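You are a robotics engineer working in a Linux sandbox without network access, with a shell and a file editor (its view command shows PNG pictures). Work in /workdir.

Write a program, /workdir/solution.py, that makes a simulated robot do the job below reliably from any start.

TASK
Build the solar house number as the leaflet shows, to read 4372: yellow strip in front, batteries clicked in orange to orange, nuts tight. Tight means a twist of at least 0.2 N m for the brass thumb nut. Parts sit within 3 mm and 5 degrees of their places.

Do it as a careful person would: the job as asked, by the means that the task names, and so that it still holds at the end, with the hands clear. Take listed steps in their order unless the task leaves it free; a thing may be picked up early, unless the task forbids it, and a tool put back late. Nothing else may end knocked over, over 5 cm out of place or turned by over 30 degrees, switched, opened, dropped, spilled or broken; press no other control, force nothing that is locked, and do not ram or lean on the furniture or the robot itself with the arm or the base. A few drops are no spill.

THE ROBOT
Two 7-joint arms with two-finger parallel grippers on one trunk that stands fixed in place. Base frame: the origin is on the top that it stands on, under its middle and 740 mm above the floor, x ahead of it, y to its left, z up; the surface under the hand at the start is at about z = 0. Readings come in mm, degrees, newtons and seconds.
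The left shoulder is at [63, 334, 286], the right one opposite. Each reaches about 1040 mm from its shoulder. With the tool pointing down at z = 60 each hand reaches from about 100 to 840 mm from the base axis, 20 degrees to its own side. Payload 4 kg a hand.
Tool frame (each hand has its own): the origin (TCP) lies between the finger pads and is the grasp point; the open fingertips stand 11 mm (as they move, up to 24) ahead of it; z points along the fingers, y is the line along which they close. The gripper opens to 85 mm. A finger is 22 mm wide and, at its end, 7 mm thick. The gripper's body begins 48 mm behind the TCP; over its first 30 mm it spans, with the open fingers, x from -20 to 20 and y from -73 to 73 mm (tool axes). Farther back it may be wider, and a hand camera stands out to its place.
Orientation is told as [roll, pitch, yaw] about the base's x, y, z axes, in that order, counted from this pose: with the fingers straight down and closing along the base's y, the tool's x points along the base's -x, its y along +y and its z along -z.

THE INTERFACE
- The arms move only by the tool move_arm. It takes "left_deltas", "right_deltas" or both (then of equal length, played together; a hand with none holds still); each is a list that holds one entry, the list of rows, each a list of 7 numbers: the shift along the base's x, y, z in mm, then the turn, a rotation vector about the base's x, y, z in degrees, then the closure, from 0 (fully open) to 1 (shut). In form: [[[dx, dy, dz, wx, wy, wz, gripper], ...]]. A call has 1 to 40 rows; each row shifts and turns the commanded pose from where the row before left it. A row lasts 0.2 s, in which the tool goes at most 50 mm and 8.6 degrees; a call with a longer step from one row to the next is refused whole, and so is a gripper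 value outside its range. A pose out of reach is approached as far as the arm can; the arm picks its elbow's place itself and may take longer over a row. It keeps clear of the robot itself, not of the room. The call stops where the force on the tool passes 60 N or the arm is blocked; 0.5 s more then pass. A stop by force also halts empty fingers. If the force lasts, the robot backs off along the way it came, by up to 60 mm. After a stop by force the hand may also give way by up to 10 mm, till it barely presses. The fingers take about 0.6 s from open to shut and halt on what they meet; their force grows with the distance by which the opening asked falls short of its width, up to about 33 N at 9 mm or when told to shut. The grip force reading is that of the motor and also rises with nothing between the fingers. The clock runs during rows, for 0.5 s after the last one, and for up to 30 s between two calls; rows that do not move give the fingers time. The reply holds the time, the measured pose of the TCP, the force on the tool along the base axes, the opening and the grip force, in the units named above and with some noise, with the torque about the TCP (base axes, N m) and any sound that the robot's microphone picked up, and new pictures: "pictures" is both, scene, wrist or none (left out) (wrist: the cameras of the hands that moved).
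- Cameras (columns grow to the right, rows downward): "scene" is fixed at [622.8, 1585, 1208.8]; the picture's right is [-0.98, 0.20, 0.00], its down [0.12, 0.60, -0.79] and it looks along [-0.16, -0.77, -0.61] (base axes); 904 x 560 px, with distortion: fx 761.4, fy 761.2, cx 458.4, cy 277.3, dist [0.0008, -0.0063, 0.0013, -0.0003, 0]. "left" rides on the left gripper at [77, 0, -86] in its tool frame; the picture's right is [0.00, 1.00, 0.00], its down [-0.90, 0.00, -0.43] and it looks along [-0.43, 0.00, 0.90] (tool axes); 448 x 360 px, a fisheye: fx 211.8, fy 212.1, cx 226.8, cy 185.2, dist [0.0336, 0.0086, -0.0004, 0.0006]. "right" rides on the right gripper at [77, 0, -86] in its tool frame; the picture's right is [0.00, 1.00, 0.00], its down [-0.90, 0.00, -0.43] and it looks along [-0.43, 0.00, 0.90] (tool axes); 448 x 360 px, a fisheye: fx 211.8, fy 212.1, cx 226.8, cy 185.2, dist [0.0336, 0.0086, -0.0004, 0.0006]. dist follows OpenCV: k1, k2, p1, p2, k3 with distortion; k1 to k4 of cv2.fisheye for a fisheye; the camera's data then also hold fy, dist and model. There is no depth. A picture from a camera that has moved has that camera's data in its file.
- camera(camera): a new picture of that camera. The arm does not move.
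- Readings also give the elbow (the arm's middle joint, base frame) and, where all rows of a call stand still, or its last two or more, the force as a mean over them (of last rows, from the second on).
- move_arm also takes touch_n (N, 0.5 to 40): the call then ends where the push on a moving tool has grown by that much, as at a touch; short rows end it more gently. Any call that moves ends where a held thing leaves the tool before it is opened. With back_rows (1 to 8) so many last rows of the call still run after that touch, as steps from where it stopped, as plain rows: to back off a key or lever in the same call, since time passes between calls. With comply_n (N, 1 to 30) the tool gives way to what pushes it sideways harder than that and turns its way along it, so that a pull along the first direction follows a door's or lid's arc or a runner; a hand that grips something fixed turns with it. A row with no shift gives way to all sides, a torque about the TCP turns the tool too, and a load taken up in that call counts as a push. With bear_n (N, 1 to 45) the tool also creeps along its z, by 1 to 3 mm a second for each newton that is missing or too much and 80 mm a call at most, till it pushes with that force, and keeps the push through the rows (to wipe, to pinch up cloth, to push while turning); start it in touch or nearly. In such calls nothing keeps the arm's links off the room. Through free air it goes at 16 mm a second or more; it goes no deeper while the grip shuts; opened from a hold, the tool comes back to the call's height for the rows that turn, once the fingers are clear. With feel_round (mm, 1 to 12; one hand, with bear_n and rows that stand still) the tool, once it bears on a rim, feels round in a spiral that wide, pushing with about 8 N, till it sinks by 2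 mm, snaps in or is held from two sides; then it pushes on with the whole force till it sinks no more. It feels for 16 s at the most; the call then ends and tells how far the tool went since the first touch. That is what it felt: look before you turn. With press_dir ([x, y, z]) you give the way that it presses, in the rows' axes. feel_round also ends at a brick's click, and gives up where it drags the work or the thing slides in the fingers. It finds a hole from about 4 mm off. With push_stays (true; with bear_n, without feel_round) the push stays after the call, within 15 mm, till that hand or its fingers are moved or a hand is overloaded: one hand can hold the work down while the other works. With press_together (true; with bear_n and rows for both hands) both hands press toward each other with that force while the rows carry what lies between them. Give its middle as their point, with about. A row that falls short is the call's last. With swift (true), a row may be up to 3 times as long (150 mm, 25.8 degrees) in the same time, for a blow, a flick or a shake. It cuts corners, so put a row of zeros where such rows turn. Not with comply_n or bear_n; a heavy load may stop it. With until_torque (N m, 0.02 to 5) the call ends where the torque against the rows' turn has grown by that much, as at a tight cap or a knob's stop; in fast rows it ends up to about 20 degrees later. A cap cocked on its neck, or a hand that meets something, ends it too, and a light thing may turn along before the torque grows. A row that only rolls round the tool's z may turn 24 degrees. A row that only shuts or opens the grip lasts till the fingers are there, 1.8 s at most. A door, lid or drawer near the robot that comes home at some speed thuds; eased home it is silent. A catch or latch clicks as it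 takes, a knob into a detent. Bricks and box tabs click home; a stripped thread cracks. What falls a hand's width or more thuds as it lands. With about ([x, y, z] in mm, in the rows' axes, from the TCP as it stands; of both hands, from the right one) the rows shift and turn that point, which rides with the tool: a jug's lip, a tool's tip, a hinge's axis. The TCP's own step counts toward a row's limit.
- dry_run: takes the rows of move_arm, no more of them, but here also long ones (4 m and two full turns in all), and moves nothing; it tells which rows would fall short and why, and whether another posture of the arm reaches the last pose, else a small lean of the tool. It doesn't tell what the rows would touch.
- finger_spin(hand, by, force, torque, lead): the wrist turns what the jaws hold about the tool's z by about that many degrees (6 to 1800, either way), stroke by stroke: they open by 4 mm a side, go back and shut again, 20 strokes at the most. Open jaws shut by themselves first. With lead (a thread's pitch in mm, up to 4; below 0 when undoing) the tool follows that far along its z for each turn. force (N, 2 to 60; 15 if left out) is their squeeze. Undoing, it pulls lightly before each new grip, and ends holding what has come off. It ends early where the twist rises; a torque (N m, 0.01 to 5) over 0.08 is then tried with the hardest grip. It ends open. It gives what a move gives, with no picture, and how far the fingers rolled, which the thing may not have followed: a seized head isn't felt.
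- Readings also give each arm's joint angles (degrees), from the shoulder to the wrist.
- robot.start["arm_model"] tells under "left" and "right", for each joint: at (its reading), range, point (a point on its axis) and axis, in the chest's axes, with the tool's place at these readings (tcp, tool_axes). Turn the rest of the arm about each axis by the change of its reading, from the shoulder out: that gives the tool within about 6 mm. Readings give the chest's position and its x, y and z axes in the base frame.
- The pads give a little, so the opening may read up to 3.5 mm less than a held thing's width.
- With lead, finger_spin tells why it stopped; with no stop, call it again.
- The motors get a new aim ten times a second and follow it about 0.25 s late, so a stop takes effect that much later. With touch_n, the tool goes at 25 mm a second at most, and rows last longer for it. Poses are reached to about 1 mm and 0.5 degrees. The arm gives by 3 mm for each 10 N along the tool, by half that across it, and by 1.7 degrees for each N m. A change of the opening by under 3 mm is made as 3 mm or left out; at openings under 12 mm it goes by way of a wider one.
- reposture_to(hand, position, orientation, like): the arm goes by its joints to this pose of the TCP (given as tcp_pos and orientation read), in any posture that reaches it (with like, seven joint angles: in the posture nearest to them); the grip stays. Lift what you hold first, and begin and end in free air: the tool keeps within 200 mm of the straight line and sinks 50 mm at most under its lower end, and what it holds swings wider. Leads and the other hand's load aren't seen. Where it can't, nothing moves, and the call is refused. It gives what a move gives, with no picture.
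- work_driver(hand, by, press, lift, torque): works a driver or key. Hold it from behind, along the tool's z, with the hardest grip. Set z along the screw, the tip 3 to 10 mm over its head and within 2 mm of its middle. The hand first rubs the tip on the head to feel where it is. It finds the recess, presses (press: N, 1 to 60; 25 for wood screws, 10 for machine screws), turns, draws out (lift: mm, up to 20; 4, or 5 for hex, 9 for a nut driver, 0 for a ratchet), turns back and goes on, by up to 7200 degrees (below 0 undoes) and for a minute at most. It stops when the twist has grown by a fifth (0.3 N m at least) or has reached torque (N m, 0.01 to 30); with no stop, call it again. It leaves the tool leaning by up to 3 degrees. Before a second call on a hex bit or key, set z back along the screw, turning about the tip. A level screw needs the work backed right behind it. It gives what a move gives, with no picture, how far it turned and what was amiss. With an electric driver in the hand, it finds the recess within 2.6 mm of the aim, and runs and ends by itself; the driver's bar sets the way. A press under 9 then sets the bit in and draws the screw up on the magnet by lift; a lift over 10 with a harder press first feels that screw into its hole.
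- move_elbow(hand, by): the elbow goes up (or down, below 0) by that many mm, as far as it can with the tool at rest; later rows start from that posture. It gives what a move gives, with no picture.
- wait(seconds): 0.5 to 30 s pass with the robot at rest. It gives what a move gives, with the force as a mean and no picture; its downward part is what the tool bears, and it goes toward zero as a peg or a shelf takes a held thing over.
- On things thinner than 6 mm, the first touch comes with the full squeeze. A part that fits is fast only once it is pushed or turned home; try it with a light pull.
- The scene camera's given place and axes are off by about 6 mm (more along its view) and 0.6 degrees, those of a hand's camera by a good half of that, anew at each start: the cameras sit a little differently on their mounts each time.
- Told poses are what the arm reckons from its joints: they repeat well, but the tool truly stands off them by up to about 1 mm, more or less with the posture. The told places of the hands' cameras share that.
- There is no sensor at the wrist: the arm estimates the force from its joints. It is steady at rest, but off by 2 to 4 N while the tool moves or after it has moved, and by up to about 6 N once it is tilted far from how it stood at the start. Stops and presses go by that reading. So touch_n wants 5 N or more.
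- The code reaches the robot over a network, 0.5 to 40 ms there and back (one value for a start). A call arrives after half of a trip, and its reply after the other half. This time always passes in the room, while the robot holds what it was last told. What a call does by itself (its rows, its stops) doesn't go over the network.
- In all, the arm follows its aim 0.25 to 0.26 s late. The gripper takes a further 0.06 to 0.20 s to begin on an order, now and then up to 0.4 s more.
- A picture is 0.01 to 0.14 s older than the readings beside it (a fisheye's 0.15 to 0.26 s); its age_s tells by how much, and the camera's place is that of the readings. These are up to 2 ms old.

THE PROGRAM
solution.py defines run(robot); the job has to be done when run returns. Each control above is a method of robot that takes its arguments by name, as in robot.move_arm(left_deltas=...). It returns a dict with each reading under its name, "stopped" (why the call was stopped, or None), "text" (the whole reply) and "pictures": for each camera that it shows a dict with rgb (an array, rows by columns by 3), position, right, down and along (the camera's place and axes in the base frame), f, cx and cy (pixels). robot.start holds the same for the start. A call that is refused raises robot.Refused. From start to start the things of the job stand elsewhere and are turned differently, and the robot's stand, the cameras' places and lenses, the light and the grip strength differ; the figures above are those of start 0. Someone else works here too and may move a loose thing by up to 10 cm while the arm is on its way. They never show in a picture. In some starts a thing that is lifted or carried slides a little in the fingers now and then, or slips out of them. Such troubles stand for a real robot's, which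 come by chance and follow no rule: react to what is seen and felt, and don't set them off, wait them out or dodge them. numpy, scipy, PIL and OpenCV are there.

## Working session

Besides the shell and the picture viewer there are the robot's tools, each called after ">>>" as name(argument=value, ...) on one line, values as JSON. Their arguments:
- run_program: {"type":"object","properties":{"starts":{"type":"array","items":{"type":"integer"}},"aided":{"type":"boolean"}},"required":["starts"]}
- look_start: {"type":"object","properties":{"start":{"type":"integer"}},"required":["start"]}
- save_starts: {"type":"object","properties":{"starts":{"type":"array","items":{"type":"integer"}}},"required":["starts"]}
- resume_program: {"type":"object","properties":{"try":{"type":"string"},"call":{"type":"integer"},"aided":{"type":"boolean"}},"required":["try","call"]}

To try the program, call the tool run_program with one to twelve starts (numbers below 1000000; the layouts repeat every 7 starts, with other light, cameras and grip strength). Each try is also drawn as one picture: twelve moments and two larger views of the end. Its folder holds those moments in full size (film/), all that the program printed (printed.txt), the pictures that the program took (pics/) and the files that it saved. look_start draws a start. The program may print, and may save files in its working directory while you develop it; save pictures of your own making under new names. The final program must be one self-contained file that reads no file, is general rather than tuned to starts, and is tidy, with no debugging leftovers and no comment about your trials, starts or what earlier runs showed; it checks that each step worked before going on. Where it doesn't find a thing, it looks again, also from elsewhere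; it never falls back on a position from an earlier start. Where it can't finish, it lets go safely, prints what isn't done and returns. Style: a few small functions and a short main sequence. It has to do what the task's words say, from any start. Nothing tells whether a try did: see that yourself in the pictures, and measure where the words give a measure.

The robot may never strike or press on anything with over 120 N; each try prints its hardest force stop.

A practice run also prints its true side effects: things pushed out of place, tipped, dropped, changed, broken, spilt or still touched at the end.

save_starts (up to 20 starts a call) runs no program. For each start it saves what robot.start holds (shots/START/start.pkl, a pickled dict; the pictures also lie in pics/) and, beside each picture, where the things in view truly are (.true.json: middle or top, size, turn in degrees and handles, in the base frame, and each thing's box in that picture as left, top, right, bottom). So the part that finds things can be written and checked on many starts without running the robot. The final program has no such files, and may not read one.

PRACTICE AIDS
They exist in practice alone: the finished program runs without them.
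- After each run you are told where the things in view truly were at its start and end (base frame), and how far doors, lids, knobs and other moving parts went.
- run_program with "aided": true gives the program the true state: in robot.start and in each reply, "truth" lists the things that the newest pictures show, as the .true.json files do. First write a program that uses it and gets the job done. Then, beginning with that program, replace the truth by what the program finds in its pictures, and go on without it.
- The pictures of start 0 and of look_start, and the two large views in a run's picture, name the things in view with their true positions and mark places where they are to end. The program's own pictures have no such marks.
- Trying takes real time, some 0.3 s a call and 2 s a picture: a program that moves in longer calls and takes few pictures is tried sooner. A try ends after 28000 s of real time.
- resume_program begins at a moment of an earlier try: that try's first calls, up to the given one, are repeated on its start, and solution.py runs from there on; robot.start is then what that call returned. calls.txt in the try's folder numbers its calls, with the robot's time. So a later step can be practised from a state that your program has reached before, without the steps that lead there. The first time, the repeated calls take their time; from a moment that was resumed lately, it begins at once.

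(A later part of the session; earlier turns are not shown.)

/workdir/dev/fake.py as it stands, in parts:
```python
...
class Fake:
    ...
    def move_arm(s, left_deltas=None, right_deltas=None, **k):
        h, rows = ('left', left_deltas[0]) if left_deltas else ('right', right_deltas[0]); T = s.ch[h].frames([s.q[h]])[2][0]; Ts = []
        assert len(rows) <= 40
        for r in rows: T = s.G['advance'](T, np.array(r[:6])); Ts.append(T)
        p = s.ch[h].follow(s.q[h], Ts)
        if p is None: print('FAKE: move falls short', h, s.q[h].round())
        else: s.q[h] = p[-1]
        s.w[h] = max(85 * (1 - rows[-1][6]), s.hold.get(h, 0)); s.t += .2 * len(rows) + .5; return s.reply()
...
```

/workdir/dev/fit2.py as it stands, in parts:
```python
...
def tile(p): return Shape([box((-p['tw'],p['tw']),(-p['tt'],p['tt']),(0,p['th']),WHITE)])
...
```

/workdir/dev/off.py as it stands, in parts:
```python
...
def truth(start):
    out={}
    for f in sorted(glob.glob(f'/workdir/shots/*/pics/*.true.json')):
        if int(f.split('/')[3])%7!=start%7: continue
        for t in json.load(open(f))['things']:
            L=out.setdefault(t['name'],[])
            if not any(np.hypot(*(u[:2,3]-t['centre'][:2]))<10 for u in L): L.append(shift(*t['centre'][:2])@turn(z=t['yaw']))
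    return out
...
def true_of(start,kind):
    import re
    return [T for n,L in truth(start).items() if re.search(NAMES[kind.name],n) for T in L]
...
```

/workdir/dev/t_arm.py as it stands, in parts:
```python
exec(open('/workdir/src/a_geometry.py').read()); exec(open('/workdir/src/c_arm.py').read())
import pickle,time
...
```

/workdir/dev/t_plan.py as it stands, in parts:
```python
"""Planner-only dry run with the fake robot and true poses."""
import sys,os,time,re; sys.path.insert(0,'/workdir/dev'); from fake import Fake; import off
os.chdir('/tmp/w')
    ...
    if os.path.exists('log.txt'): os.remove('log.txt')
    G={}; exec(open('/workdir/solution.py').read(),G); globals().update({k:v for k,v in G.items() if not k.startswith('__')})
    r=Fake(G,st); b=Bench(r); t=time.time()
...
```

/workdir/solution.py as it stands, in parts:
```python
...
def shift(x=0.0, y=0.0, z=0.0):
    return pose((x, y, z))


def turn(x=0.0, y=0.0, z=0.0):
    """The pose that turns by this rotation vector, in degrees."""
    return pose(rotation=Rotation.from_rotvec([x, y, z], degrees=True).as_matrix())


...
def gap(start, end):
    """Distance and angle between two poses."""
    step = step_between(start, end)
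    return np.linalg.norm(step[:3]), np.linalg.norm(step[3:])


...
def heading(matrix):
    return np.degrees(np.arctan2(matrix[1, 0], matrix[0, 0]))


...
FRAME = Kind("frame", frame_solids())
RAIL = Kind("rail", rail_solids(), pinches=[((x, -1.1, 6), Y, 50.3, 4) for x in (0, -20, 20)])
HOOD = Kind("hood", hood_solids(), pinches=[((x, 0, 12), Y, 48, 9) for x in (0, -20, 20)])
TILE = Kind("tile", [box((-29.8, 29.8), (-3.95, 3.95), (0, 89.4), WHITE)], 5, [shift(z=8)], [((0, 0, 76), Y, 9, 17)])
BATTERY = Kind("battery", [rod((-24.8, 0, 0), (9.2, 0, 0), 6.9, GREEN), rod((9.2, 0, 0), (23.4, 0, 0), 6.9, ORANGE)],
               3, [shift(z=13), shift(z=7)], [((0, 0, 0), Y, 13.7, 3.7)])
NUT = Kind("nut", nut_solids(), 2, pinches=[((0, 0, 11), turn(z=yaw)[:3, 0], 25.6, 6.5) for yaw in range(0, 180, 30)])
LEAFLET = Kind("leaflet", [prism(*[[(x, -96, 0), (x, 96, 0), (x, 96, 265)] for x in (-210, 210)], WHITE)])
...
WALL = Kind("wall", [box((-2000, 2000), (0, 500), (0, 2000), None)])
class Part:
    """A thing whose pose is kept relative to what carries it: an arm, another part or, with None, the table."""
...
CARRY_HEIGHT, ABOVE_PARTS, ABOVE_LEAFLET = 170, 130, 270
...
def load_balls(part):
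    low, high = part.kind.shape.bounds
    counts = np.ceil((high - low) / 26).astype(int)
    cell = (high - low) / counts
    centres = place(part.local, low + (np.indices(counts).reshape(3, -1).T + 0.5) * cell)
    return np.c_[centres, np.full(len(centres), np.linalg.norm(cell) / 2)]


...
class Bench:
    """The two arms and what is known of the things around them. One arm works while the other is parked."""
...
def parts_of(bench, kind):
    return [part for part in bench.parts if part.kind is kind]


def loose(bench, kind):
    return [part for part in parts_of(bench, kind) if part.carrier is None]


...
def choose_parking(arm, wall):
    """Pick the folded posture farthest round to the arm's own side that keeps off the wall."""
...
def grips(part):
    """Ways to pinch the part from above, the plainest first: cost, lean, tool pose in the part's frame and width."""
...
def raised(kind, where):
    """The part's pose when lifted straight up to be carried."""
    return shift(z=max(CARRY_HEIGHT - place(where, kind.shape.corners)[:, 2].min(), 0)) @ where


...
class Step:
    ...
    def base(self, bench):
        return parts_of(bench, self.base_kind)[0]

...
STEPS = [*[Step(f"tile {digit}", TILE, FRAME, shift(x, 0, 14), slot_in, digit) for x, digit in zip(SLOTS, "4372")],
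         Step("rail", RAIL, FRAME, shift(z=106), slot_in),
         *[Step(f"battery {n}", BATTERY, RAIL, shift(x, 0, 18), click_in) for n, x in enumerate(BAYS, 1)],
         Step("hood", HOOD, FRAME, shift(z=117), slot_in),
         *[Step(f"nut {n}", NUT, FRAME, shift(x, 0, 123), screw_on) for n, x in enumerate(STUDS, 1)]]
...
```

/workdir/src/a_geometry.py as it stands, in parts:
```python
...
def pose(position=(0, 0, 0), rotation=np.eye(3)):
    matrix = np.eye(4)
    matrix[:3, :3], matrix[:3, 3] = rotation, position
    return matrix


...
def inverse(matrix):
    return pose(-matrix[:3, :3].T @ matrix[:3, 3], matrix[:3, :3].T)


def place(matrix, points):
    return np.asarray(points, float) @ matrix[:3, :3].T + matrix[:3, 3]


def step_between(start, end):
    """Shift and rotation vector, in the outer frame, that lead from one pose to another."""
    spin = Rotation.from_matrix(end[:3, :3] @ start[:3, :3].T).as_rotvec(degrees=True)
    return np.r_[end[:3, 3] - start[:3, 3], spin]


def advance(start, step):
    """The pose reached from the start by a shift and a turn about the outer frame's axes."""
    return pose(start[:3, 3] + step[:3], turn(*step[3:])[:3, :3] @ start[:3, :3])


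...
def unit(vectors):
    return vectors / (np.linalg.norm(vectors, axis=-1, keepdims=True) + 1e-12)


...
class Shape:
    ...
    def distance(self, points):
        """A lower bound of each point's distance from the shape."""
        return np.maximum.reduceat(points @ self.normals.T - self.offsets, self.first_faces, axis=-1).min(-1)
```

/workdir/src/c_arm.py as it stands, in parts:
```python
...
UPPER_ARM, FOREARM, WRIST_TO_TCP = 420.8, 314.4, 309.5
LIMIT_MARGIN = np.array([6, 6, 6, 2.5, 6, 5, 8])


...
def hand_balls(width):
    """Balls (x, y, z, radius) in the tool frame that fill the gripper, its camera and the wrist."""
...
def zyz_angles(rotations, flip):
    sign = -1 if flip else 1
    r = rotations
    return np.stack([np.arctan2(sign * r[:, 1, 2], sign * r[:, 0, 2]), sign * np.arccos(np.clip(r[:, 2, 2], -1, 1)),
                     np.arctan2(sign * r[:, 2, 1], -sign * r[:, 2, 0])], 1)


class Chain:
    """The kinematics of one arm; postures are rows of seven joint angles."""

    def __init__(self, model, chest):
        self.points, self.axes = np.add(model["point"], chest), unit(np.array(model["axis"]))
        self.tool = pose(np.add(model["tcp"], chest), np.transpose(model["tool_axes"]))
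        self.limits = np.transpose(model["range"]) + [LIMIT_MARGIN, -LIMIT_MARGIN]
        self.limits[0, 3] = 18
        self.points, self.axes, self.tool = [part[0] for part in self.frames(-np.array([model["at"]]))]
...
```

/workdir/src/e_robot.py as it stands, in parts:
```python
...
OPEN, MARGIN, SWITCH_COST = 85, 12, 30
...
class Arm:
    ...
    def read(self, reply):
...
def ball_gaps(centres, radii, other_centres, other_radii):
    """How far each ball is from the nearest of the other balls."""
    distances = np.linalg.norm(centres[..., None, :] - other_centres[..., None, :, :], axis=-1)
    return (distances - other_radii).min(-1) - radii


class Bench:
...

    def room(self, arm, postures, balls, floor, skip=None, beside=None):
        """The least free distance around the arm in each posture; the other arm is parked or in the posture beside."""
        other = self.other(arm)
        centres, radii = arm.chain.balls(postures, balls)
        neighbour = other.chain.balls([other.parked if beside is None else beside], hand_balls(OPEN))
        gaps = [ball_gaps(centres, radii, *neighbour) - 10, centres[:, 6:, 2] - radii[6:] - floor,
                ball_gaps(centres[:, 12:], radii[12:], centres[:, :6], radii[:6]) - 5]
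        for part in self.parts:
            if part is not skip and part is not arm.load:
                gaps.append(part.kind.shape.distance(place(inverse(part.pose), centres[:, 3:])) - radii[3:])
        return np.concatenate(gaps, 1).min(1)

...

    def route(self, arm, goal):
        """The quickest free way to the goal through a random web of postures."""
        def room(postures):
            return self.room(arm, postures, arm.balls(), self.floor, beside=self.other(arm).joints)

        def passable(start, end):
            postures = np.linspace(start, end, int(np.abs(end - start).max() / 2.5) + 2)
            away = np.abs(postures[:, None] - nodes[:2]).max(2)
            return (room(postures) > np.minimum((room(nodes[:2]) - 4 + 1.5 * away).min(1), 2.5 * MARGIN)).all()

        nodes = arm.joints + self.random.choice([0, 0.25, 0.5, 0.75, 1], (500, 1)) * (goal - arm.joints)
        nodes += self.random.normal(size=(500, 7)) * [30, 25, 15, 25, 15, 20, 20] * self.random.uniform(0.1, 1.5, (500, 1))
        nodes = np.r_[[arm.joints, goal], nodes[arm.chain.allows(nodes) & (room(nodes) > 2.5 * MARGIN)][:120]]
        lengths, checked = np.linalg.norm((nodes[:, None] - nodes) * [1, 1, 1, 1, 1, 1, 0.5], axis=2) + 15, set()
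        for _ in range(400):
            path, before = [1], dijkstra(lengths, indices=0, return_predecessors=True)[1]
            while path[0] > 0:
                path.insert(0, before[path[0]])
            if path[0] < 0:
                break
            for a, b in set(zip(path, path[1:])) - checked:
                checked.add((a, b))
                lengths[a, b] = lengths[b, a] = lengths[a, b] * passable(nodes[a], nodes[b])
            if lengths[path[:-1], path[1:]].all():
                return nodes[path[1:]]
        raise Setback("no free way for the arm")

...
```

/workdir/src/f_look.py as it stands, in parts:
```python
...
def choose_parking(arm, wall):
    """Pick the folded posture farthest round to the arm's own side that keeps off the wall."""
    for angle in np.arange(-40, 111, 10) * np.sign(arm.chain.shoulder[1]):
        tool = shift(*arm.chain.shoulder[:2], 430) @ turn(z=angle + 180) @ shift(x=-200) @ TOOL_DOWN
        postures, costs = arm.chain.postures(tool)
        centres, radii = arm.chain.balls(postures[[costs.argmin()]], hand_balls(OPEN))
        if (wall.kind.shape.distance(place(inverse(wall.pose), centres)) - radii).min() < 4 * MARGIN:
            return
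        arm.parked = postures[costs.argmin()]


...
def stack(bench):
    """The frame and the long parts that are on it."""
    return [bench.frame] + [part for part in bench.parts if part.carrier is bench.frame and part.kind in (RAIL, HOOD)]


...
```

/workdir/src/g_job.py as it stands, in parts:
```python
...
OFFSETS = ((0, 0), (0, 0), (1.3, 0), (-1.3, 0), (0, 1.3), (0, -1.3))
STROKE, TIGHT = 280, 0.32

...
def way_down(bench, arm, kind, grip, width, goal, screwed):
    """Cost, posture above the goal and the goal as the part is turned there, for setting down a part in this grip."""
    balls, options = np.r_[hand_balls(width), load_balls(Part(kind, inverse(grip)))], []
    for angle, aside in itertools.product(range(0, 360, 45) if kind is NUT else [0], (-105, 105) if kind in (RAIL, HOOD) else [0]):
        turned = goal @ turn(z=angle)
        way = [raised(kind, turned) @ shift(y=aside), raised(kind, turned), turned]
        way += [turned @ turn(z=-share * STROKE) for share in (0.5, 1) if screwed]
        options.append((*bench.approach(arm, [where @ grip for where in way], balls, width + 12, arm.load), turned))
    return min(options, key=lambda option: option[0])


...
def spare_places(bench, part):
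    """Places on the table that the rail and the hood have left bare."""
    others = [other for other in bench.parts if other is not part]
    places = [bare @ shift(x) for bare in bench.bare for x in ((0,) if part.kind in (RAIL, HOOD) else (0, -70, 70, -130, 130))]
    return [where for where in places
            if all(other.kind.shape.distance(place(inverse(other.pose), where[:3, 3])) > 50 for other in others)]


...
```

```bash
cd /workdir; python3 - <<'E'
import re
s=open('src/c_arm.py').read()
a=s.index('class Chain:')
s=s[:a]+'''def waypoints(targets):
    """Poses at short steps along straight moves through the targets."""
    for start, end in zip(targets, targets[1:]):
        step = step_between(start, end)
        count = int(max(np.linalg.norm(step[:3]) / 15, np.linalg.norm(step[3:]) / 6)) + 1
        yield from [advance(start, step * (index + 1) / count) for index in range(count)]


class Chain:
    """The kinematics of one arm; postures are rows of seven joint angles."""

    def __init__(self, model, chest):
        self.limits = np.transpose(model["range"]) + [LIMIT_MARGIN, -LIMIT_MARGIN]
        self.limits[0, 3] = 18
        self.lay_out(np.add(model["point"], chest), unit(np.array(model["axis"])),
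                     pose(np.add(model["tcp"], chest), np.transpose(model["tool_axes"])))
        self.lay_out(*[part[0] for part in self.frames(-np.array([model["at"]]))])
        self.signs = np.round(self.axes.sum(1))
        self.shoulder = np.array([*self.points[0, :2], self.points[1, 2]])

    def lay_out(self, points, axes, tool):
        self.points, self.axes, self.tool, self.twists = points, axes, tool, np.zeros((7, 1, 4, 4))
        self.twists[:, 0, :3] = np.stack([np.cross(axes, column) for column in (X, Y, Z, -points)], 2)

    def frames(self, postures):
        """Joint points, joint axes and tool pose of each posture."""
        angles = np.radians(postures).T[..., None, None]
        turns = np.eye(4) + np.sin(angles) * self.twists + (1 - np.cos(angles)) * (self.twists @ self.twists)
        links = np.stack(list(itertools.accumulate(turns, np.matmul)), 1)
        points, axes = [(links[..., :3, :3] @ vectors[..., None])[..., 0] for vectors in (self.points, self.axes)]
        return points + links[..., :3, 3], axes, links[:, -1] @ self.tool

    def allows(self, postures):
        return ((postures > self.limits[0]) & (postures < self.limits[1])).all(-1)

    def spans(self, target):
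        return 245 < np.linalg.norm(place(target, (0, 0, -WRIST_TO_TCP)) - self.shoulder) < UPPER_ARM + FOREARM - 8

    def converge(self, postures, target):
        """The postures near the given ones that reach the target, and which of them do."""
        for _ in range(3):
            points, axes, tools = self.frames(postures)
            spin = np.cross(tools[:, :3, :3], target[:3, :3], axis=-2).sum(2) / 2
            error = np.c_[target[:3, 3] - tools[:, :3, 3], 300 * spin]
            columns = np.concatenate([np.cross(axes, tools[:, None, :3, 3] - points), 300 * axes], 2)
            weights = np.linalg.solve(columns.transpose(0, 2, 1) @ columns + 4 * np.eye(6), error[..., None])
            postures = postures + np.degrees(columns @ weights)[..., 0]
        return postures, (np.linalg.norm(error, axis=1) < 1) & self.allows(postures)

    def postures(self, target):
        """Postures that reach the target with the elbow at various places, and how far it is swung aside in each."""
        reach = place(target, (0, 0, -WRIST_TO_TCP)) - self.shoulder
        length, line = np.linalg.norm(reach), unit(reach)
        along = (UPPER_ARM ** 2 - FOREARM ** 2 + length ** 2) / (2 * length)
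        up = unit(Z - line * line[2])
        swivel = np.radians([0, -8, 8, -18, 18, -30, 30, -45, 45, -60, 60])[:, None]
        outward = np.cos(swivel) * up + np.sin(swivel) * np.cross(line, up)
        elbow = line * along + np.sqrt(UPPER_ARM ** 2 - along ** 2) * outward
        upper, lower, hinge = unit(elbow), unit(reach - elbow), unit(np.cross(elbow, reach))
        upper_frame = np.stack([np.cross(hinge, upper), hinge, upper], 2)
        wrist_frame = np.stack([np.cross(hinge, lower), hinge, lower], 1) @ target[:3, :3] @ self.tool[:3, :3].T
        bend = np.arccos((upper * lower).sum(1))
        seeds = np.degrees(np.concatenate([np.c_[zyz_angles(upper_frame, a), bend, zyz_angles(wrist_frame, b)]
                                           for a in (0, 1) for b in (0, 1)])) * self.signs
        postures, reached = self.converge(seeds, target)
        reached &= (np.abs(postures[:, 2]) < 110) & (np.abs(postures[:, 4]) < 120)
        return postures[reached], np.degrees(np.abs(np.tile(swivel[:, 0], 4)))[reached]

    def awkwardness(self, postures):
        """A cost for twisted links and for joints near their limits."""
        cramp = np.clip(20 - np.minimum(postures - self.limits[0], self.limits[1] - postures), 0, None)
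        return 0.3 * np.abs(postures[..., [2, 4]]).sum(-1) + cramp @ [1, 1, 1, 0.5, 1, 1, 2]

    def follow(self, postures, targets):
        """The postures passed from each given one on straight tool moves through the targets, and which get through."""
        passed, through = [postures], np.ones(len(postures), bool)
        for target in waypoints(targets):
            postures, reached = self.converge(postures, target)
            through &= reached & (np.abs(postures - passed[-1]).max(1) < 25)
            passed.append(postures)
        return np.stack(passed, 1), through

    def balls(self, postures, tool_balls):
        """Centres and radii of the balls that fill the arm from the shoulder to what it holds."""
        points, axes, tools = self.frames(postures)
        shoulder, elbow, wrist = np.broadcast_to(self.shoulder, points[:, 0].shape), points[:, 3], points[:, 5]
        links = [shoulder + share * (elbow - shoulder) for share in (0, .17, .33, .5, .67, .83, 1)]
        links += [elbow + share * (wrist - elbow) for share in (.2, .4, .6, .8, 1)]
        hand = tool_balls[:, :3] @ tools[:, :3, :3].transpose(0, 2, 1) + tools[:, None, :3, 3]
        radii = [62, 62, 56, 50, 54, 60, 66, 58, 50, 42, 48, 54]
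        return np.concatenate([np.stack(links, 1), hand], 1), np.r_[radii, tool_balls[:, 3]]
'''
s=s.replace('LIMIT_MARGIN = np.array([6, 6, 6, 2.5, 6, 5, 8])','LIMIT_MARGIN = np.array([6, 6, 6, 2.5, 6, 5, 8])\nELBOW, HAND, FINGERS = 6, 12, 20  # where these begin in the list of an arm\'s balls')
open('src/c_arm.py','w').write(s)

s=open('src/a_geometry.py').read()
s=s.replace('''        """A lower bound of each point's distance from the shape."""
        return np.maximum.reduceat(points @ self.normals.T - self.offsets, self.first_faces, axis=-1).min(-1)
''','''        """A lower bound of each point's distance from the shape."""
        distance = np.linalg.norm(points - np.clip(points, *self.bounds), axis=-1)
        near = distance < 100
        beyond_faces = np.maximum.reduceat(points[near] @ self.normals.T - self.offsets, self.first_faces, axis=1)
        distance[near] = np.maximum(beyond_faces.min(1), distance[near])
        return distance
''')
open('src/a_geometry.py','w').write(s)

s=open('src/e_robot.py').read()
a=s.index('    def room(self'); b=s.index('    def route(self')
s=s[:a]+'''    def room(self, arm, postures, balls, floor, taken=None, beside=None):
        """The least free distance around the arm in each posture.

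        The fingers may touch the part to be taken; the other arm is parked or in the posture beside.
        """
        other = self.other(arm)
        centres, radii = arm.chain.balls(postures, balls)
        neighbour = other.chain.balls([other.parked if beside is None else beside], hand_balls(OPEN))
        gaps = [ball_gaps(centres, radii, *neighbour) - 10, centres[:, ELBOW:, 2] - radii[ELBOW:] - floor,
                ball_gaps(centres[:, HAND:], radii[HAND:], centres[:, :ELBOW], radii[:ELBOW]) - 5]
        for part in self.parts:
            if part is not arm.load:
                some = slice(ELBOW // 2, FINGERS if part is taken else None)
                gaps.append(part.kind.shape.distance(place(inverse(part.pose), centres[:, some])) - radii[some])
        return np.concatenate(gaps, 1).min(1)

    def approach(self, arm, targets, balls, width=OPEN, taken=None):
        """Cost and posture at the first target from which straight moves lead safely through the rest; inf if none."""
        if all(map(arm.chain.spans, targets)):
            postures, swivel = arm.chain.postures(targets[0])
            clear = self.room(arm, postures, balls, self.floor) > MARGIN
            ways, through = arm.chain.follow(postures[clear], targets if clear.any() else [])
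            costs = swivel[clear] + arm.chain.awkwardness(ways).max(1) + 0.1 * np.abs(ways[:, 0] - arm.joints).max(1)
            for index in [index for index in costs.argsort() if through[index]][:6]:
                if self.room(arm, ways[index], hand_balls(width), 0, taken).min() > 0.5:
                    return costs[index], ways[index, 0]
        return np.inf, None

'''+s[b:]
open('src/e_robot.py','w').write(s)

s=open('src/f_look.py').read()
s=s.replace('''        postures, costs = arm.chain.postures(tool)
        centres''','''        postures, swivel = arm.chain.postures(tool)
        costs = swivel + arm.chain.awkwardness(postures)
        centres''')
open('src/f_look.py','w').write(s)
s=open('src/g_job.py').read()
s=s.replace('STROKE, TIGHT = 280','STROKE, TIGHT = 200').replace('width + 12, arm.load), turned','width + 12), turned')
s=s.replace("place(inverse(other.pose), where[:3, 3])) > 50","place(inverse(other.pose), [where[:3, 3]])) > 50")
open('src/g_job.py','w').write(s)
s=open('dev/fake.py').read()
s=s.replace("Ts = []\n","Ts = [T]\n").replace('''        p = s.ch[h].follow(s.q[h], Ts)
        if p is None: print('FAKE: move falls short', h, s.q[h].round())
        else: s.q[h] = p[-1]''','''        p, ok = s.ch[h].follow(s.q[h][None], Ts)
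        if not ok[0]: print('FAKE: move falls short', h, s.q[h].round(), p[0, -1].round())
        s.q[h] = p[0, -1]''')
open('dev/fake.py','w').write(s)
E
dev/build.sh dev/hooks.py; mkdir -p /tmp/w; timeout 550 python3 dev/t_plan.py 0 1 2 3 4 5 6 2>&1 | cut -c1-700
```

```text
1371 solution.py
start 0 cpu 29 robot 431 parked [np.float64(-110.0), np.float64(-0.0)] vias [0, 0, 0, 0, 0, 0, 0, 0, 0, 0, 0, 0, 0, 0, 0, 0, 0, 0, 1, 0, 0, 0, 0, 0, 0, 0, 1, 1, 1]
    tile left lean 0 | tile left lean 0 | tile left lean 0 | tile left lean 0 | rail right lean 0 | battery right lean 0 | battery right lean 0 | battery left lean 20 | hood left lean 0 | nut right lean 0 | nut left lean 0 | nut left lean 0
FAKE: move falls short right [ 62.  56.  -0.  43.   3.  72. -16.] [ 60.  92.   1. -37.  -0. 125. -14.]
FAKE: move falls short right [ 60.  92.   1. -37.  -0. 125. -14.] [ 60.  92.   1. -37.  -0. 125. -14.]
FAKE: move falls short right [ 60.  92.   1. -37.  -0. 125. -14.] [ 60.  85.   0. -29.  -0. 125. -13.]
MISSING no loose battery was found
start 1 cpu 38 robot 623 parked [np.float64(-110.0), np.float64(20.0)] vias [0, 0, 0, 0, 0, 0, 0, 0, 0, 0, 0, 0, 1, 1, 0, 0, 0, 0, 0, 1, 0, 0, 0, 0, 0, 0, 0, 0, 0, 0, 0, 0, 0, 1, 2, 1, 1, 0, 0, 0, 0, 0, 0, 0, 0, 0, 0, 0, 0, 0, 1, 1, 2, 1, 0, 0, 0, 0, 0, 0, 0, 0, 0, 0, 0, 0, 0, 1, 1, 1, 1, 0, 0, 0, 0, 0, 0, 0, 0, 0, 0, 0, 0, 0, 1, 1, 1, 1, 0, 2]
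    tile left lean 0 | tile left lean 0 | tile left lean 0 | tile left lean 0 | rail right lean 10 | battery right lean 10 | SETBACK the arm was held up | battery left lean 20 | battery right lean 0 | SETBACK no free way for the arm | SETBACK no free way for the arm | SETBACK no free way for the arm
MISSING the battery is out of reach
start 2 cpu 8 robot 196 parked [np.float64(-110.0), np.float64(-110.0)] vias [0, 0, 0, 0, 1, 0, 0, 0, 0, 0, 0, 0, 0, 2, 1, 2, 2]
    tile left lean 0 | tile right lean 10 | tile left lean 0 | tile left lean 0 | rail left lean 0 | battery left lean 0 | battery left lean 32
start 3 cpu 10 robot 403 parked [np.float64(-110.0), np.float64(-110.0)] vias [0, 0, 0, 0, 0, 0, 0, 0, 0, 1, 1, 1, 0, 0, 0, 0, 0, 0, 1, 0, 1, 0, 0]
    tile left lean 0 | tile left lean 0 | tile left lean 0 | tile left lean 0 | rail left lean 45 | battery left lean 0 | battery left lean 0 | battery left lean 0 | hood left lean 0 | nut left lean 0 | nut left lean 0
MISSING the tile is out of reach
start 4 cpu 1 robot 66 parked [np.float64(-110.0), np.float64(-110.0)] vias [0, 0, 0, 0, 0, 0, 0]
    tile left lean 0 | tile left lean 10 | tile left lean 0
start 5 cpu 10 robot 421 parked [np.float64(-110.0), np.float64(-110.0)] vias [0, 0, 0, 0, 0, 0, 0, 0, 0, 0, 0, 0, 0, 0, 0, 0, 0, 0, 0, 0, 0, 0, 1, 0, 0]
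    tile left lean 0 | tile left lean 10 | tile left lean 0 | tile left lean 0 | rail right lean 20 | battery left lean 0 | battery left lean 0 | battery left lean 0 | hood left lean 0 | nut left lean 0 | nut left lean 0
start 6 cpu 9 robot 428 parked [np.float64(-110.0), np.float64(-110.0)] vias [0, 0, 0, 0, 0, 0, 0, 0, 0, 0, 0, 0, 0, 0, 0, 0, 0, 0, 0, 0, 0, 0, 1, 0, 0]
    tile left lean 0 | tile left lean 0 | tile left lean 0 | tile left lean 0 | rail right lean 20 | battery left lean 0 | battery left lean 0 | battery left lean 0 | hood left lean 0 | nut left lean 0 | nut left lean 0
```

```bash
cd /workdir; cat > dev/t_why.py <<'E'
"""Why grips fail: t_why.py start step_index [part_index]"""
import sys,os; sys.path.insert(0,'/workdir/dev'); from fake import Fake; import off
os.chdir('/tmp/w')
EDGE={0:(-45,578),1:(-45,533),2:(0,684),3:(0,777),4:(0,737),5:(0,787),6:(0,782)}
G={}; exec(open('/workdir/solution.py').read(),G); globals().update({k:v for k,v in G.items() if not k.startswith('__')})
def why(b,arm,targets,balls,width,taken):
    sp=[arm.chain.spans(t) for t in targets]
    if not all(sp): return 'span%s'%[int(np.linalg.norm(place(t,(0,0,-WRIST_TO_TCP))-arm.chain.shoulder)) for t in targets]
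    P,sw=arm.chain.postures(targets[0])
    if not len(P): return 'noIK'
    def worst(P,balls,floor,taken):
        o=b.other(arm); c,r=arm.chain.balls(P,balls); nb=o.chain.balls([o.parked],hand_balls(OPEN))
        g={'other':(ball_gaps(c,r,*nb)-10,0),'floor':(c[:,6:,2]-r[6:]-floor,6),'self':(ball_gaps(c[:,12:],r[12:],c[:,:6],r[:6])-5,12)}
        for i,p in enumerate(b.parts):
            s=slice(3,20 if p is taken else None); g[p.kind.name+str(i)]=(p.kind.shape.distance(place(inverse(p.pose),c[:,s]))-r[s],3)
        n=min(g,key=lambda n:g[n][0].min()); return g[n][0].min(),'%s ball%d %.0f'%(n,g[n][0].min(0).argmin()+g[n][1],g[n][0].min())
    cl=b.room(arm,P,balls,b.floor)
    if cl.max()<=MARGIN: return 'hover:'+worst(P[[cl.argmax()]],balls,b.floor,None)[1]
    W,ok=arm.chain.follow(P[cl>MARGIN],targets)
    if not ok.any(): return 'follow %s'%W[0,-1].round()
    m=max(worst(w,hand_balls(width),0,taken) for w in W[ok])
    return 'OK' if m[0]>.5 else 'way:'+m[1]
for spec in sys.argv[1:]:
    st,si,pi=map(int,spec.split(','))
    r=Fake(G,st); b=Bench(r)
    for k in (FRAME,LEAFLET,HOOD,RAIL,TILE,BATTERY,NUT): b.parts+=[Part(k,T@k.rests[0]) for T in off.true_of(st,k)]
    for p in parts_of(b,TILE): p.digit=dict(four='4',three='3',seven='7',two='2',five='5')[[n for n,L in off.truth(st).items() if gap(L[0],p.pose)[0]<9][0].split()[1]]
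    b.frame=b.parts[1]; a,d=EDGE[st%7]; wall=Part(WALL,turn(z=a-90)@shift(y=d-15)); b.parts.append(wall); b.floor=ABOVE_PARTS
    for arm in b.arms: choose_parking(arm,wall)
    step=STEPS[si]; part=[p for p in loose(b,step.kind) if p.digit==step.digit][pi]
    for s in STEPS[:si]:
        p=[p for p in loose(b,s.kind) if p.digit==s.digit and p is not part]
        if p: p[0].carrier,p[0].local=s.base(b),s.seat
    print('==',st,step.name,part.pose[:3,3].round(),round(heading(part.pose)))
    for arm in b.arms:
        last=None
        for cost,lean,grip,width in sorted(grips(part),key=lambda g:(round(heading(part.pose@g[2])/90) if 0 else (g[2][1,1]>0),g[1])):
            if cost!=3*abs(lean) or abs(grip[1,1])<.99: continue
            w1=why(b,arm,[raised(part.kind,part.pose)@grip,part.pose@grip],hand_balls(OPEN),width+18,part)
            goal=step.goal(b); b.parts.remove(part)
            w2=why(b,arm,[raised(part.kind,goal)@grip,goal@grip],np.r_[hand_balls(width),load_balls(Part(part.kind,inverse(grip)))],width+12,None); b.parts.append(part)
            if not w1.startswith('span') or last!='span': print(' ',arm.hand,int(grip[1,1]>0),lean,w1,'|',w2)
            last=w1[:4]
E
python3 dev/t_why.py 4,3,0 3,4,0 2,7,2 2>&1 | cut -c1-150
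```

```text
== 4 tile 2 [189. 363.   8.] -64
  left 0 -45 hover:self ball34 12 | span[751, 728]
  left 0 -32 hover:self ball34 6 | noIK
  left 0 -20 span[321, 212] | OK
  left 1 32 hover:self ball26 6 | noIK
  left 1 45 hover:self ball26 12 | span[751, 728]
  right 0 -45 hover:other ball34 7 | span[303, 241]
  right 0 -32 hover:other ball34 1 | span[328, 244]
  right 0 -20 hover:other ball34 -4 | OK
  right 0 -10 hover:other ball34 -8 | OK
  right 0 0 span[757, 714] | OK
  right 1 10 hover:other ball26 -8 | OK
  right 1 20 hover:other ball26 -4 | OK
  right 1 32 hover:other ball26 1 | span[328, 244]
  right 1 45 hover:other ball26 7 | span[303, 241]
== 3 rail [176. 300.   0.] -97
  left 0 -45 OK | way:frame1 ball16 -8
  left 0 -32 span[282, 224] | OK
  left 0 45 hover:stand0 ball34 2 | OK
  left 1 -45 hover:stand0 ball26 2 | way:frame1 ball16 -8
  left 1 -32 span[262, 198] | OK
  left 1 45 OK | OK
  right 0 -45 OK | way:frame1 ball16 -8
  right 0 -32 hover:other ball35 4 | OK
  right 0 -20 hover:other ball35 -8 | OK
  right 0 -10 hover:other ball11 -16 | OK
  right 0 0 hover:other ball35 -20 | OK
  right 0 10 span[729, 698] | span[752, 736]
  right 1 0 hover:other ball27 -20 | OK
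  right 1 10 hover:other ball11 -16 | OK
  right 1 20 hover:other ball19 -14 | OK
  right 1 32 hover:other ball19 -3 | OK
  right 1 45 OK | OK
== 2 battery 3 [  28. -235.   13.] 19
  left 0 -45 hover:other ball34 -1 | noIK
  left 0 -32 hover:other ball35 -17 | OK
  left 0 -20 hover:other ball35 -30 | OK
  left 0 -10 hover:other ball11 -51 | OK
  left 0 0 hover:other ball11 -47 | OK
  left 0 10 hover:other ball35 -37 | OK
  left 0 20 hover:other ball18 -35 | OK
  left 0 32 hover:other ball35 -18 | OK
  left 0 45 hover:stand0 ball6 -6 | span[222, 195]
  left 1 -45 hover:stand0 ball6 -6 | span[222, 195]
  left 1 -32 hover:other ball27 -18 | OK
  left 1 -20 hover:other ball27 -31 | OK
  left 1 -10 hover:other ball27 -37 | OK
  left 1 0 hover:other ball11 -47 | OK
  left 1 10 hover:other ball11 -51 | OK
  left 1 20 hover:other ball19 -37 | OK
  left 1 32 hover:other ball19 -27 | OK
  left 1 45 hover:other ball26 -1 | noIK
  right 0 -45 hover:stand0 ball34 -0 | OK
  right 0 -32 span[270, 205] | OK
  right 0 45 hover:stand0 ball34 -1 | OK
  right 1 -45 hover:stand0 ball26 -1 | OK
  right 1 -32 span[269, 204] | OK
  right 1 45 hover:stand0 ball26 -0 | OK
```

```bash
cd /workdir; f=$(grep -l "base from" runs/*/log.txt | tail -1); echo $f; grep "base from" $f | cut -c1-110; ls runs/016_start20 runs/016_start20/film | head -40
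```

```text
runs/007_start4/log.txt
base from +y g=0 z=25.0 yaw=-90 row3 the arm would meet the robot's 107.0 0.0
base from +y g=0 z=100.0 yaw=-90 row3 the arm would meet the robot's 110.0 0.0
base from +y g=0 z=200.0 yaw=-90 row3 the arm would meet the other a 111.0 0.0
base from +y g=0 z=25.0 yaw=-180 row1 joint 6, 7 at its end (1 is at 325.0 64.0
base from +y g=0 z=100.0 yaw=-180 row1 joint 6, 7 at its end (1 is at 325.0 64.0
base from +y g=0 z=200.0 yaw=-180 row1 joint 6, 7 at its end (1 is at 325.0 64.0
base from +y g=0 z=25.0 yaw=-260 row1 joint 6, 7 at its end (1 is at 362.0 151.0
base from +y g=0 z=100.0 yaw=-260 row1 joint 6, 7 at its end (1 is at 362.0 151.0
base from +y g=0 z=200.0 yaw=-260 row1 joint 6, 7 at its end (1 is at 362.0 151.0
base from +y g=0 z=25.0 yaw=-135 row3 joint 7 at its end (1 is at th 109.0 0.0
base from +y g=0 z=100.0 yaw=-135 row3 joint 7 at its end (1 is at th 112.0 0.0
base from +y g=0 z=200.0 yaw=-135 row3 joint 6, 7 at its end (1 is at 122.0 0.0
base from +y g=0.7 z=25.0 yaw=-90 row3 the arm would meet the robot's 106.0 0.0
base from +y g=0.7 z=100.0 yaw=-90 row3 the arm would meet the robot's 108.0 0.0
base from +y g=0.7 z=200.0 yaw=-90 row3 the arm would meet the other a 111.0 0.0
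base from +y g=0.7 z=25.0 yaw=-180 row1 joint 6, 7 at its end (1 is at 323.0 63.0
base from +y g=0.7 z=100.0 yaw=-180 row1 joint 6, 7 at its end (1 is at 323.0 63.0
base from +y g=0.7 z=200.0 yaw=-180 row1 joint 6, 7 at its end (1 is at 323.0 63.0
base from +y g=0.7 z=25.0 yaw=-260 row1 joint 6, 7 at its end (1 is at 361.0 150.0
base from +y g=0.7 z=100.0 yaw=-260 row1 joint 6, 7 at its end (1 is at 361.0 150.0
base from +y g=0.7 z=200.0 yaw=-260 row1 joint 6, 7 at its end (1 is at 361.0 150.0
base from +y g=0.7 z=25.0 yaw=-135 row3 joint 7 at its end (1 is at th 108.0 0.0
base from +y g=0.7 z=100.0 yaw=-135 row3 joint 7 at its end (1 is at th 111.0 0.0
base from +y g=0.7 z=200.0 yaw=-135 row3 joint 6, 7 at its end (1 is at 122.0 0.0
runs/016_start20:
calls.txt
film
film.png
log.txt
pics
printed.txt
solution.py
v001.pkl
v002.pkl
v003.pkl
v004.pkl
v005.pkl
v006.pkl

runs/016_start20/film:
00_0s.png
01_8s.png
02_8s.png
03_15s.png
04_20s.png
05_25s.png
06_25s.png
07_32s.png
08_38s.png
09_44s.png
10_44s.png
11_47s.png
```

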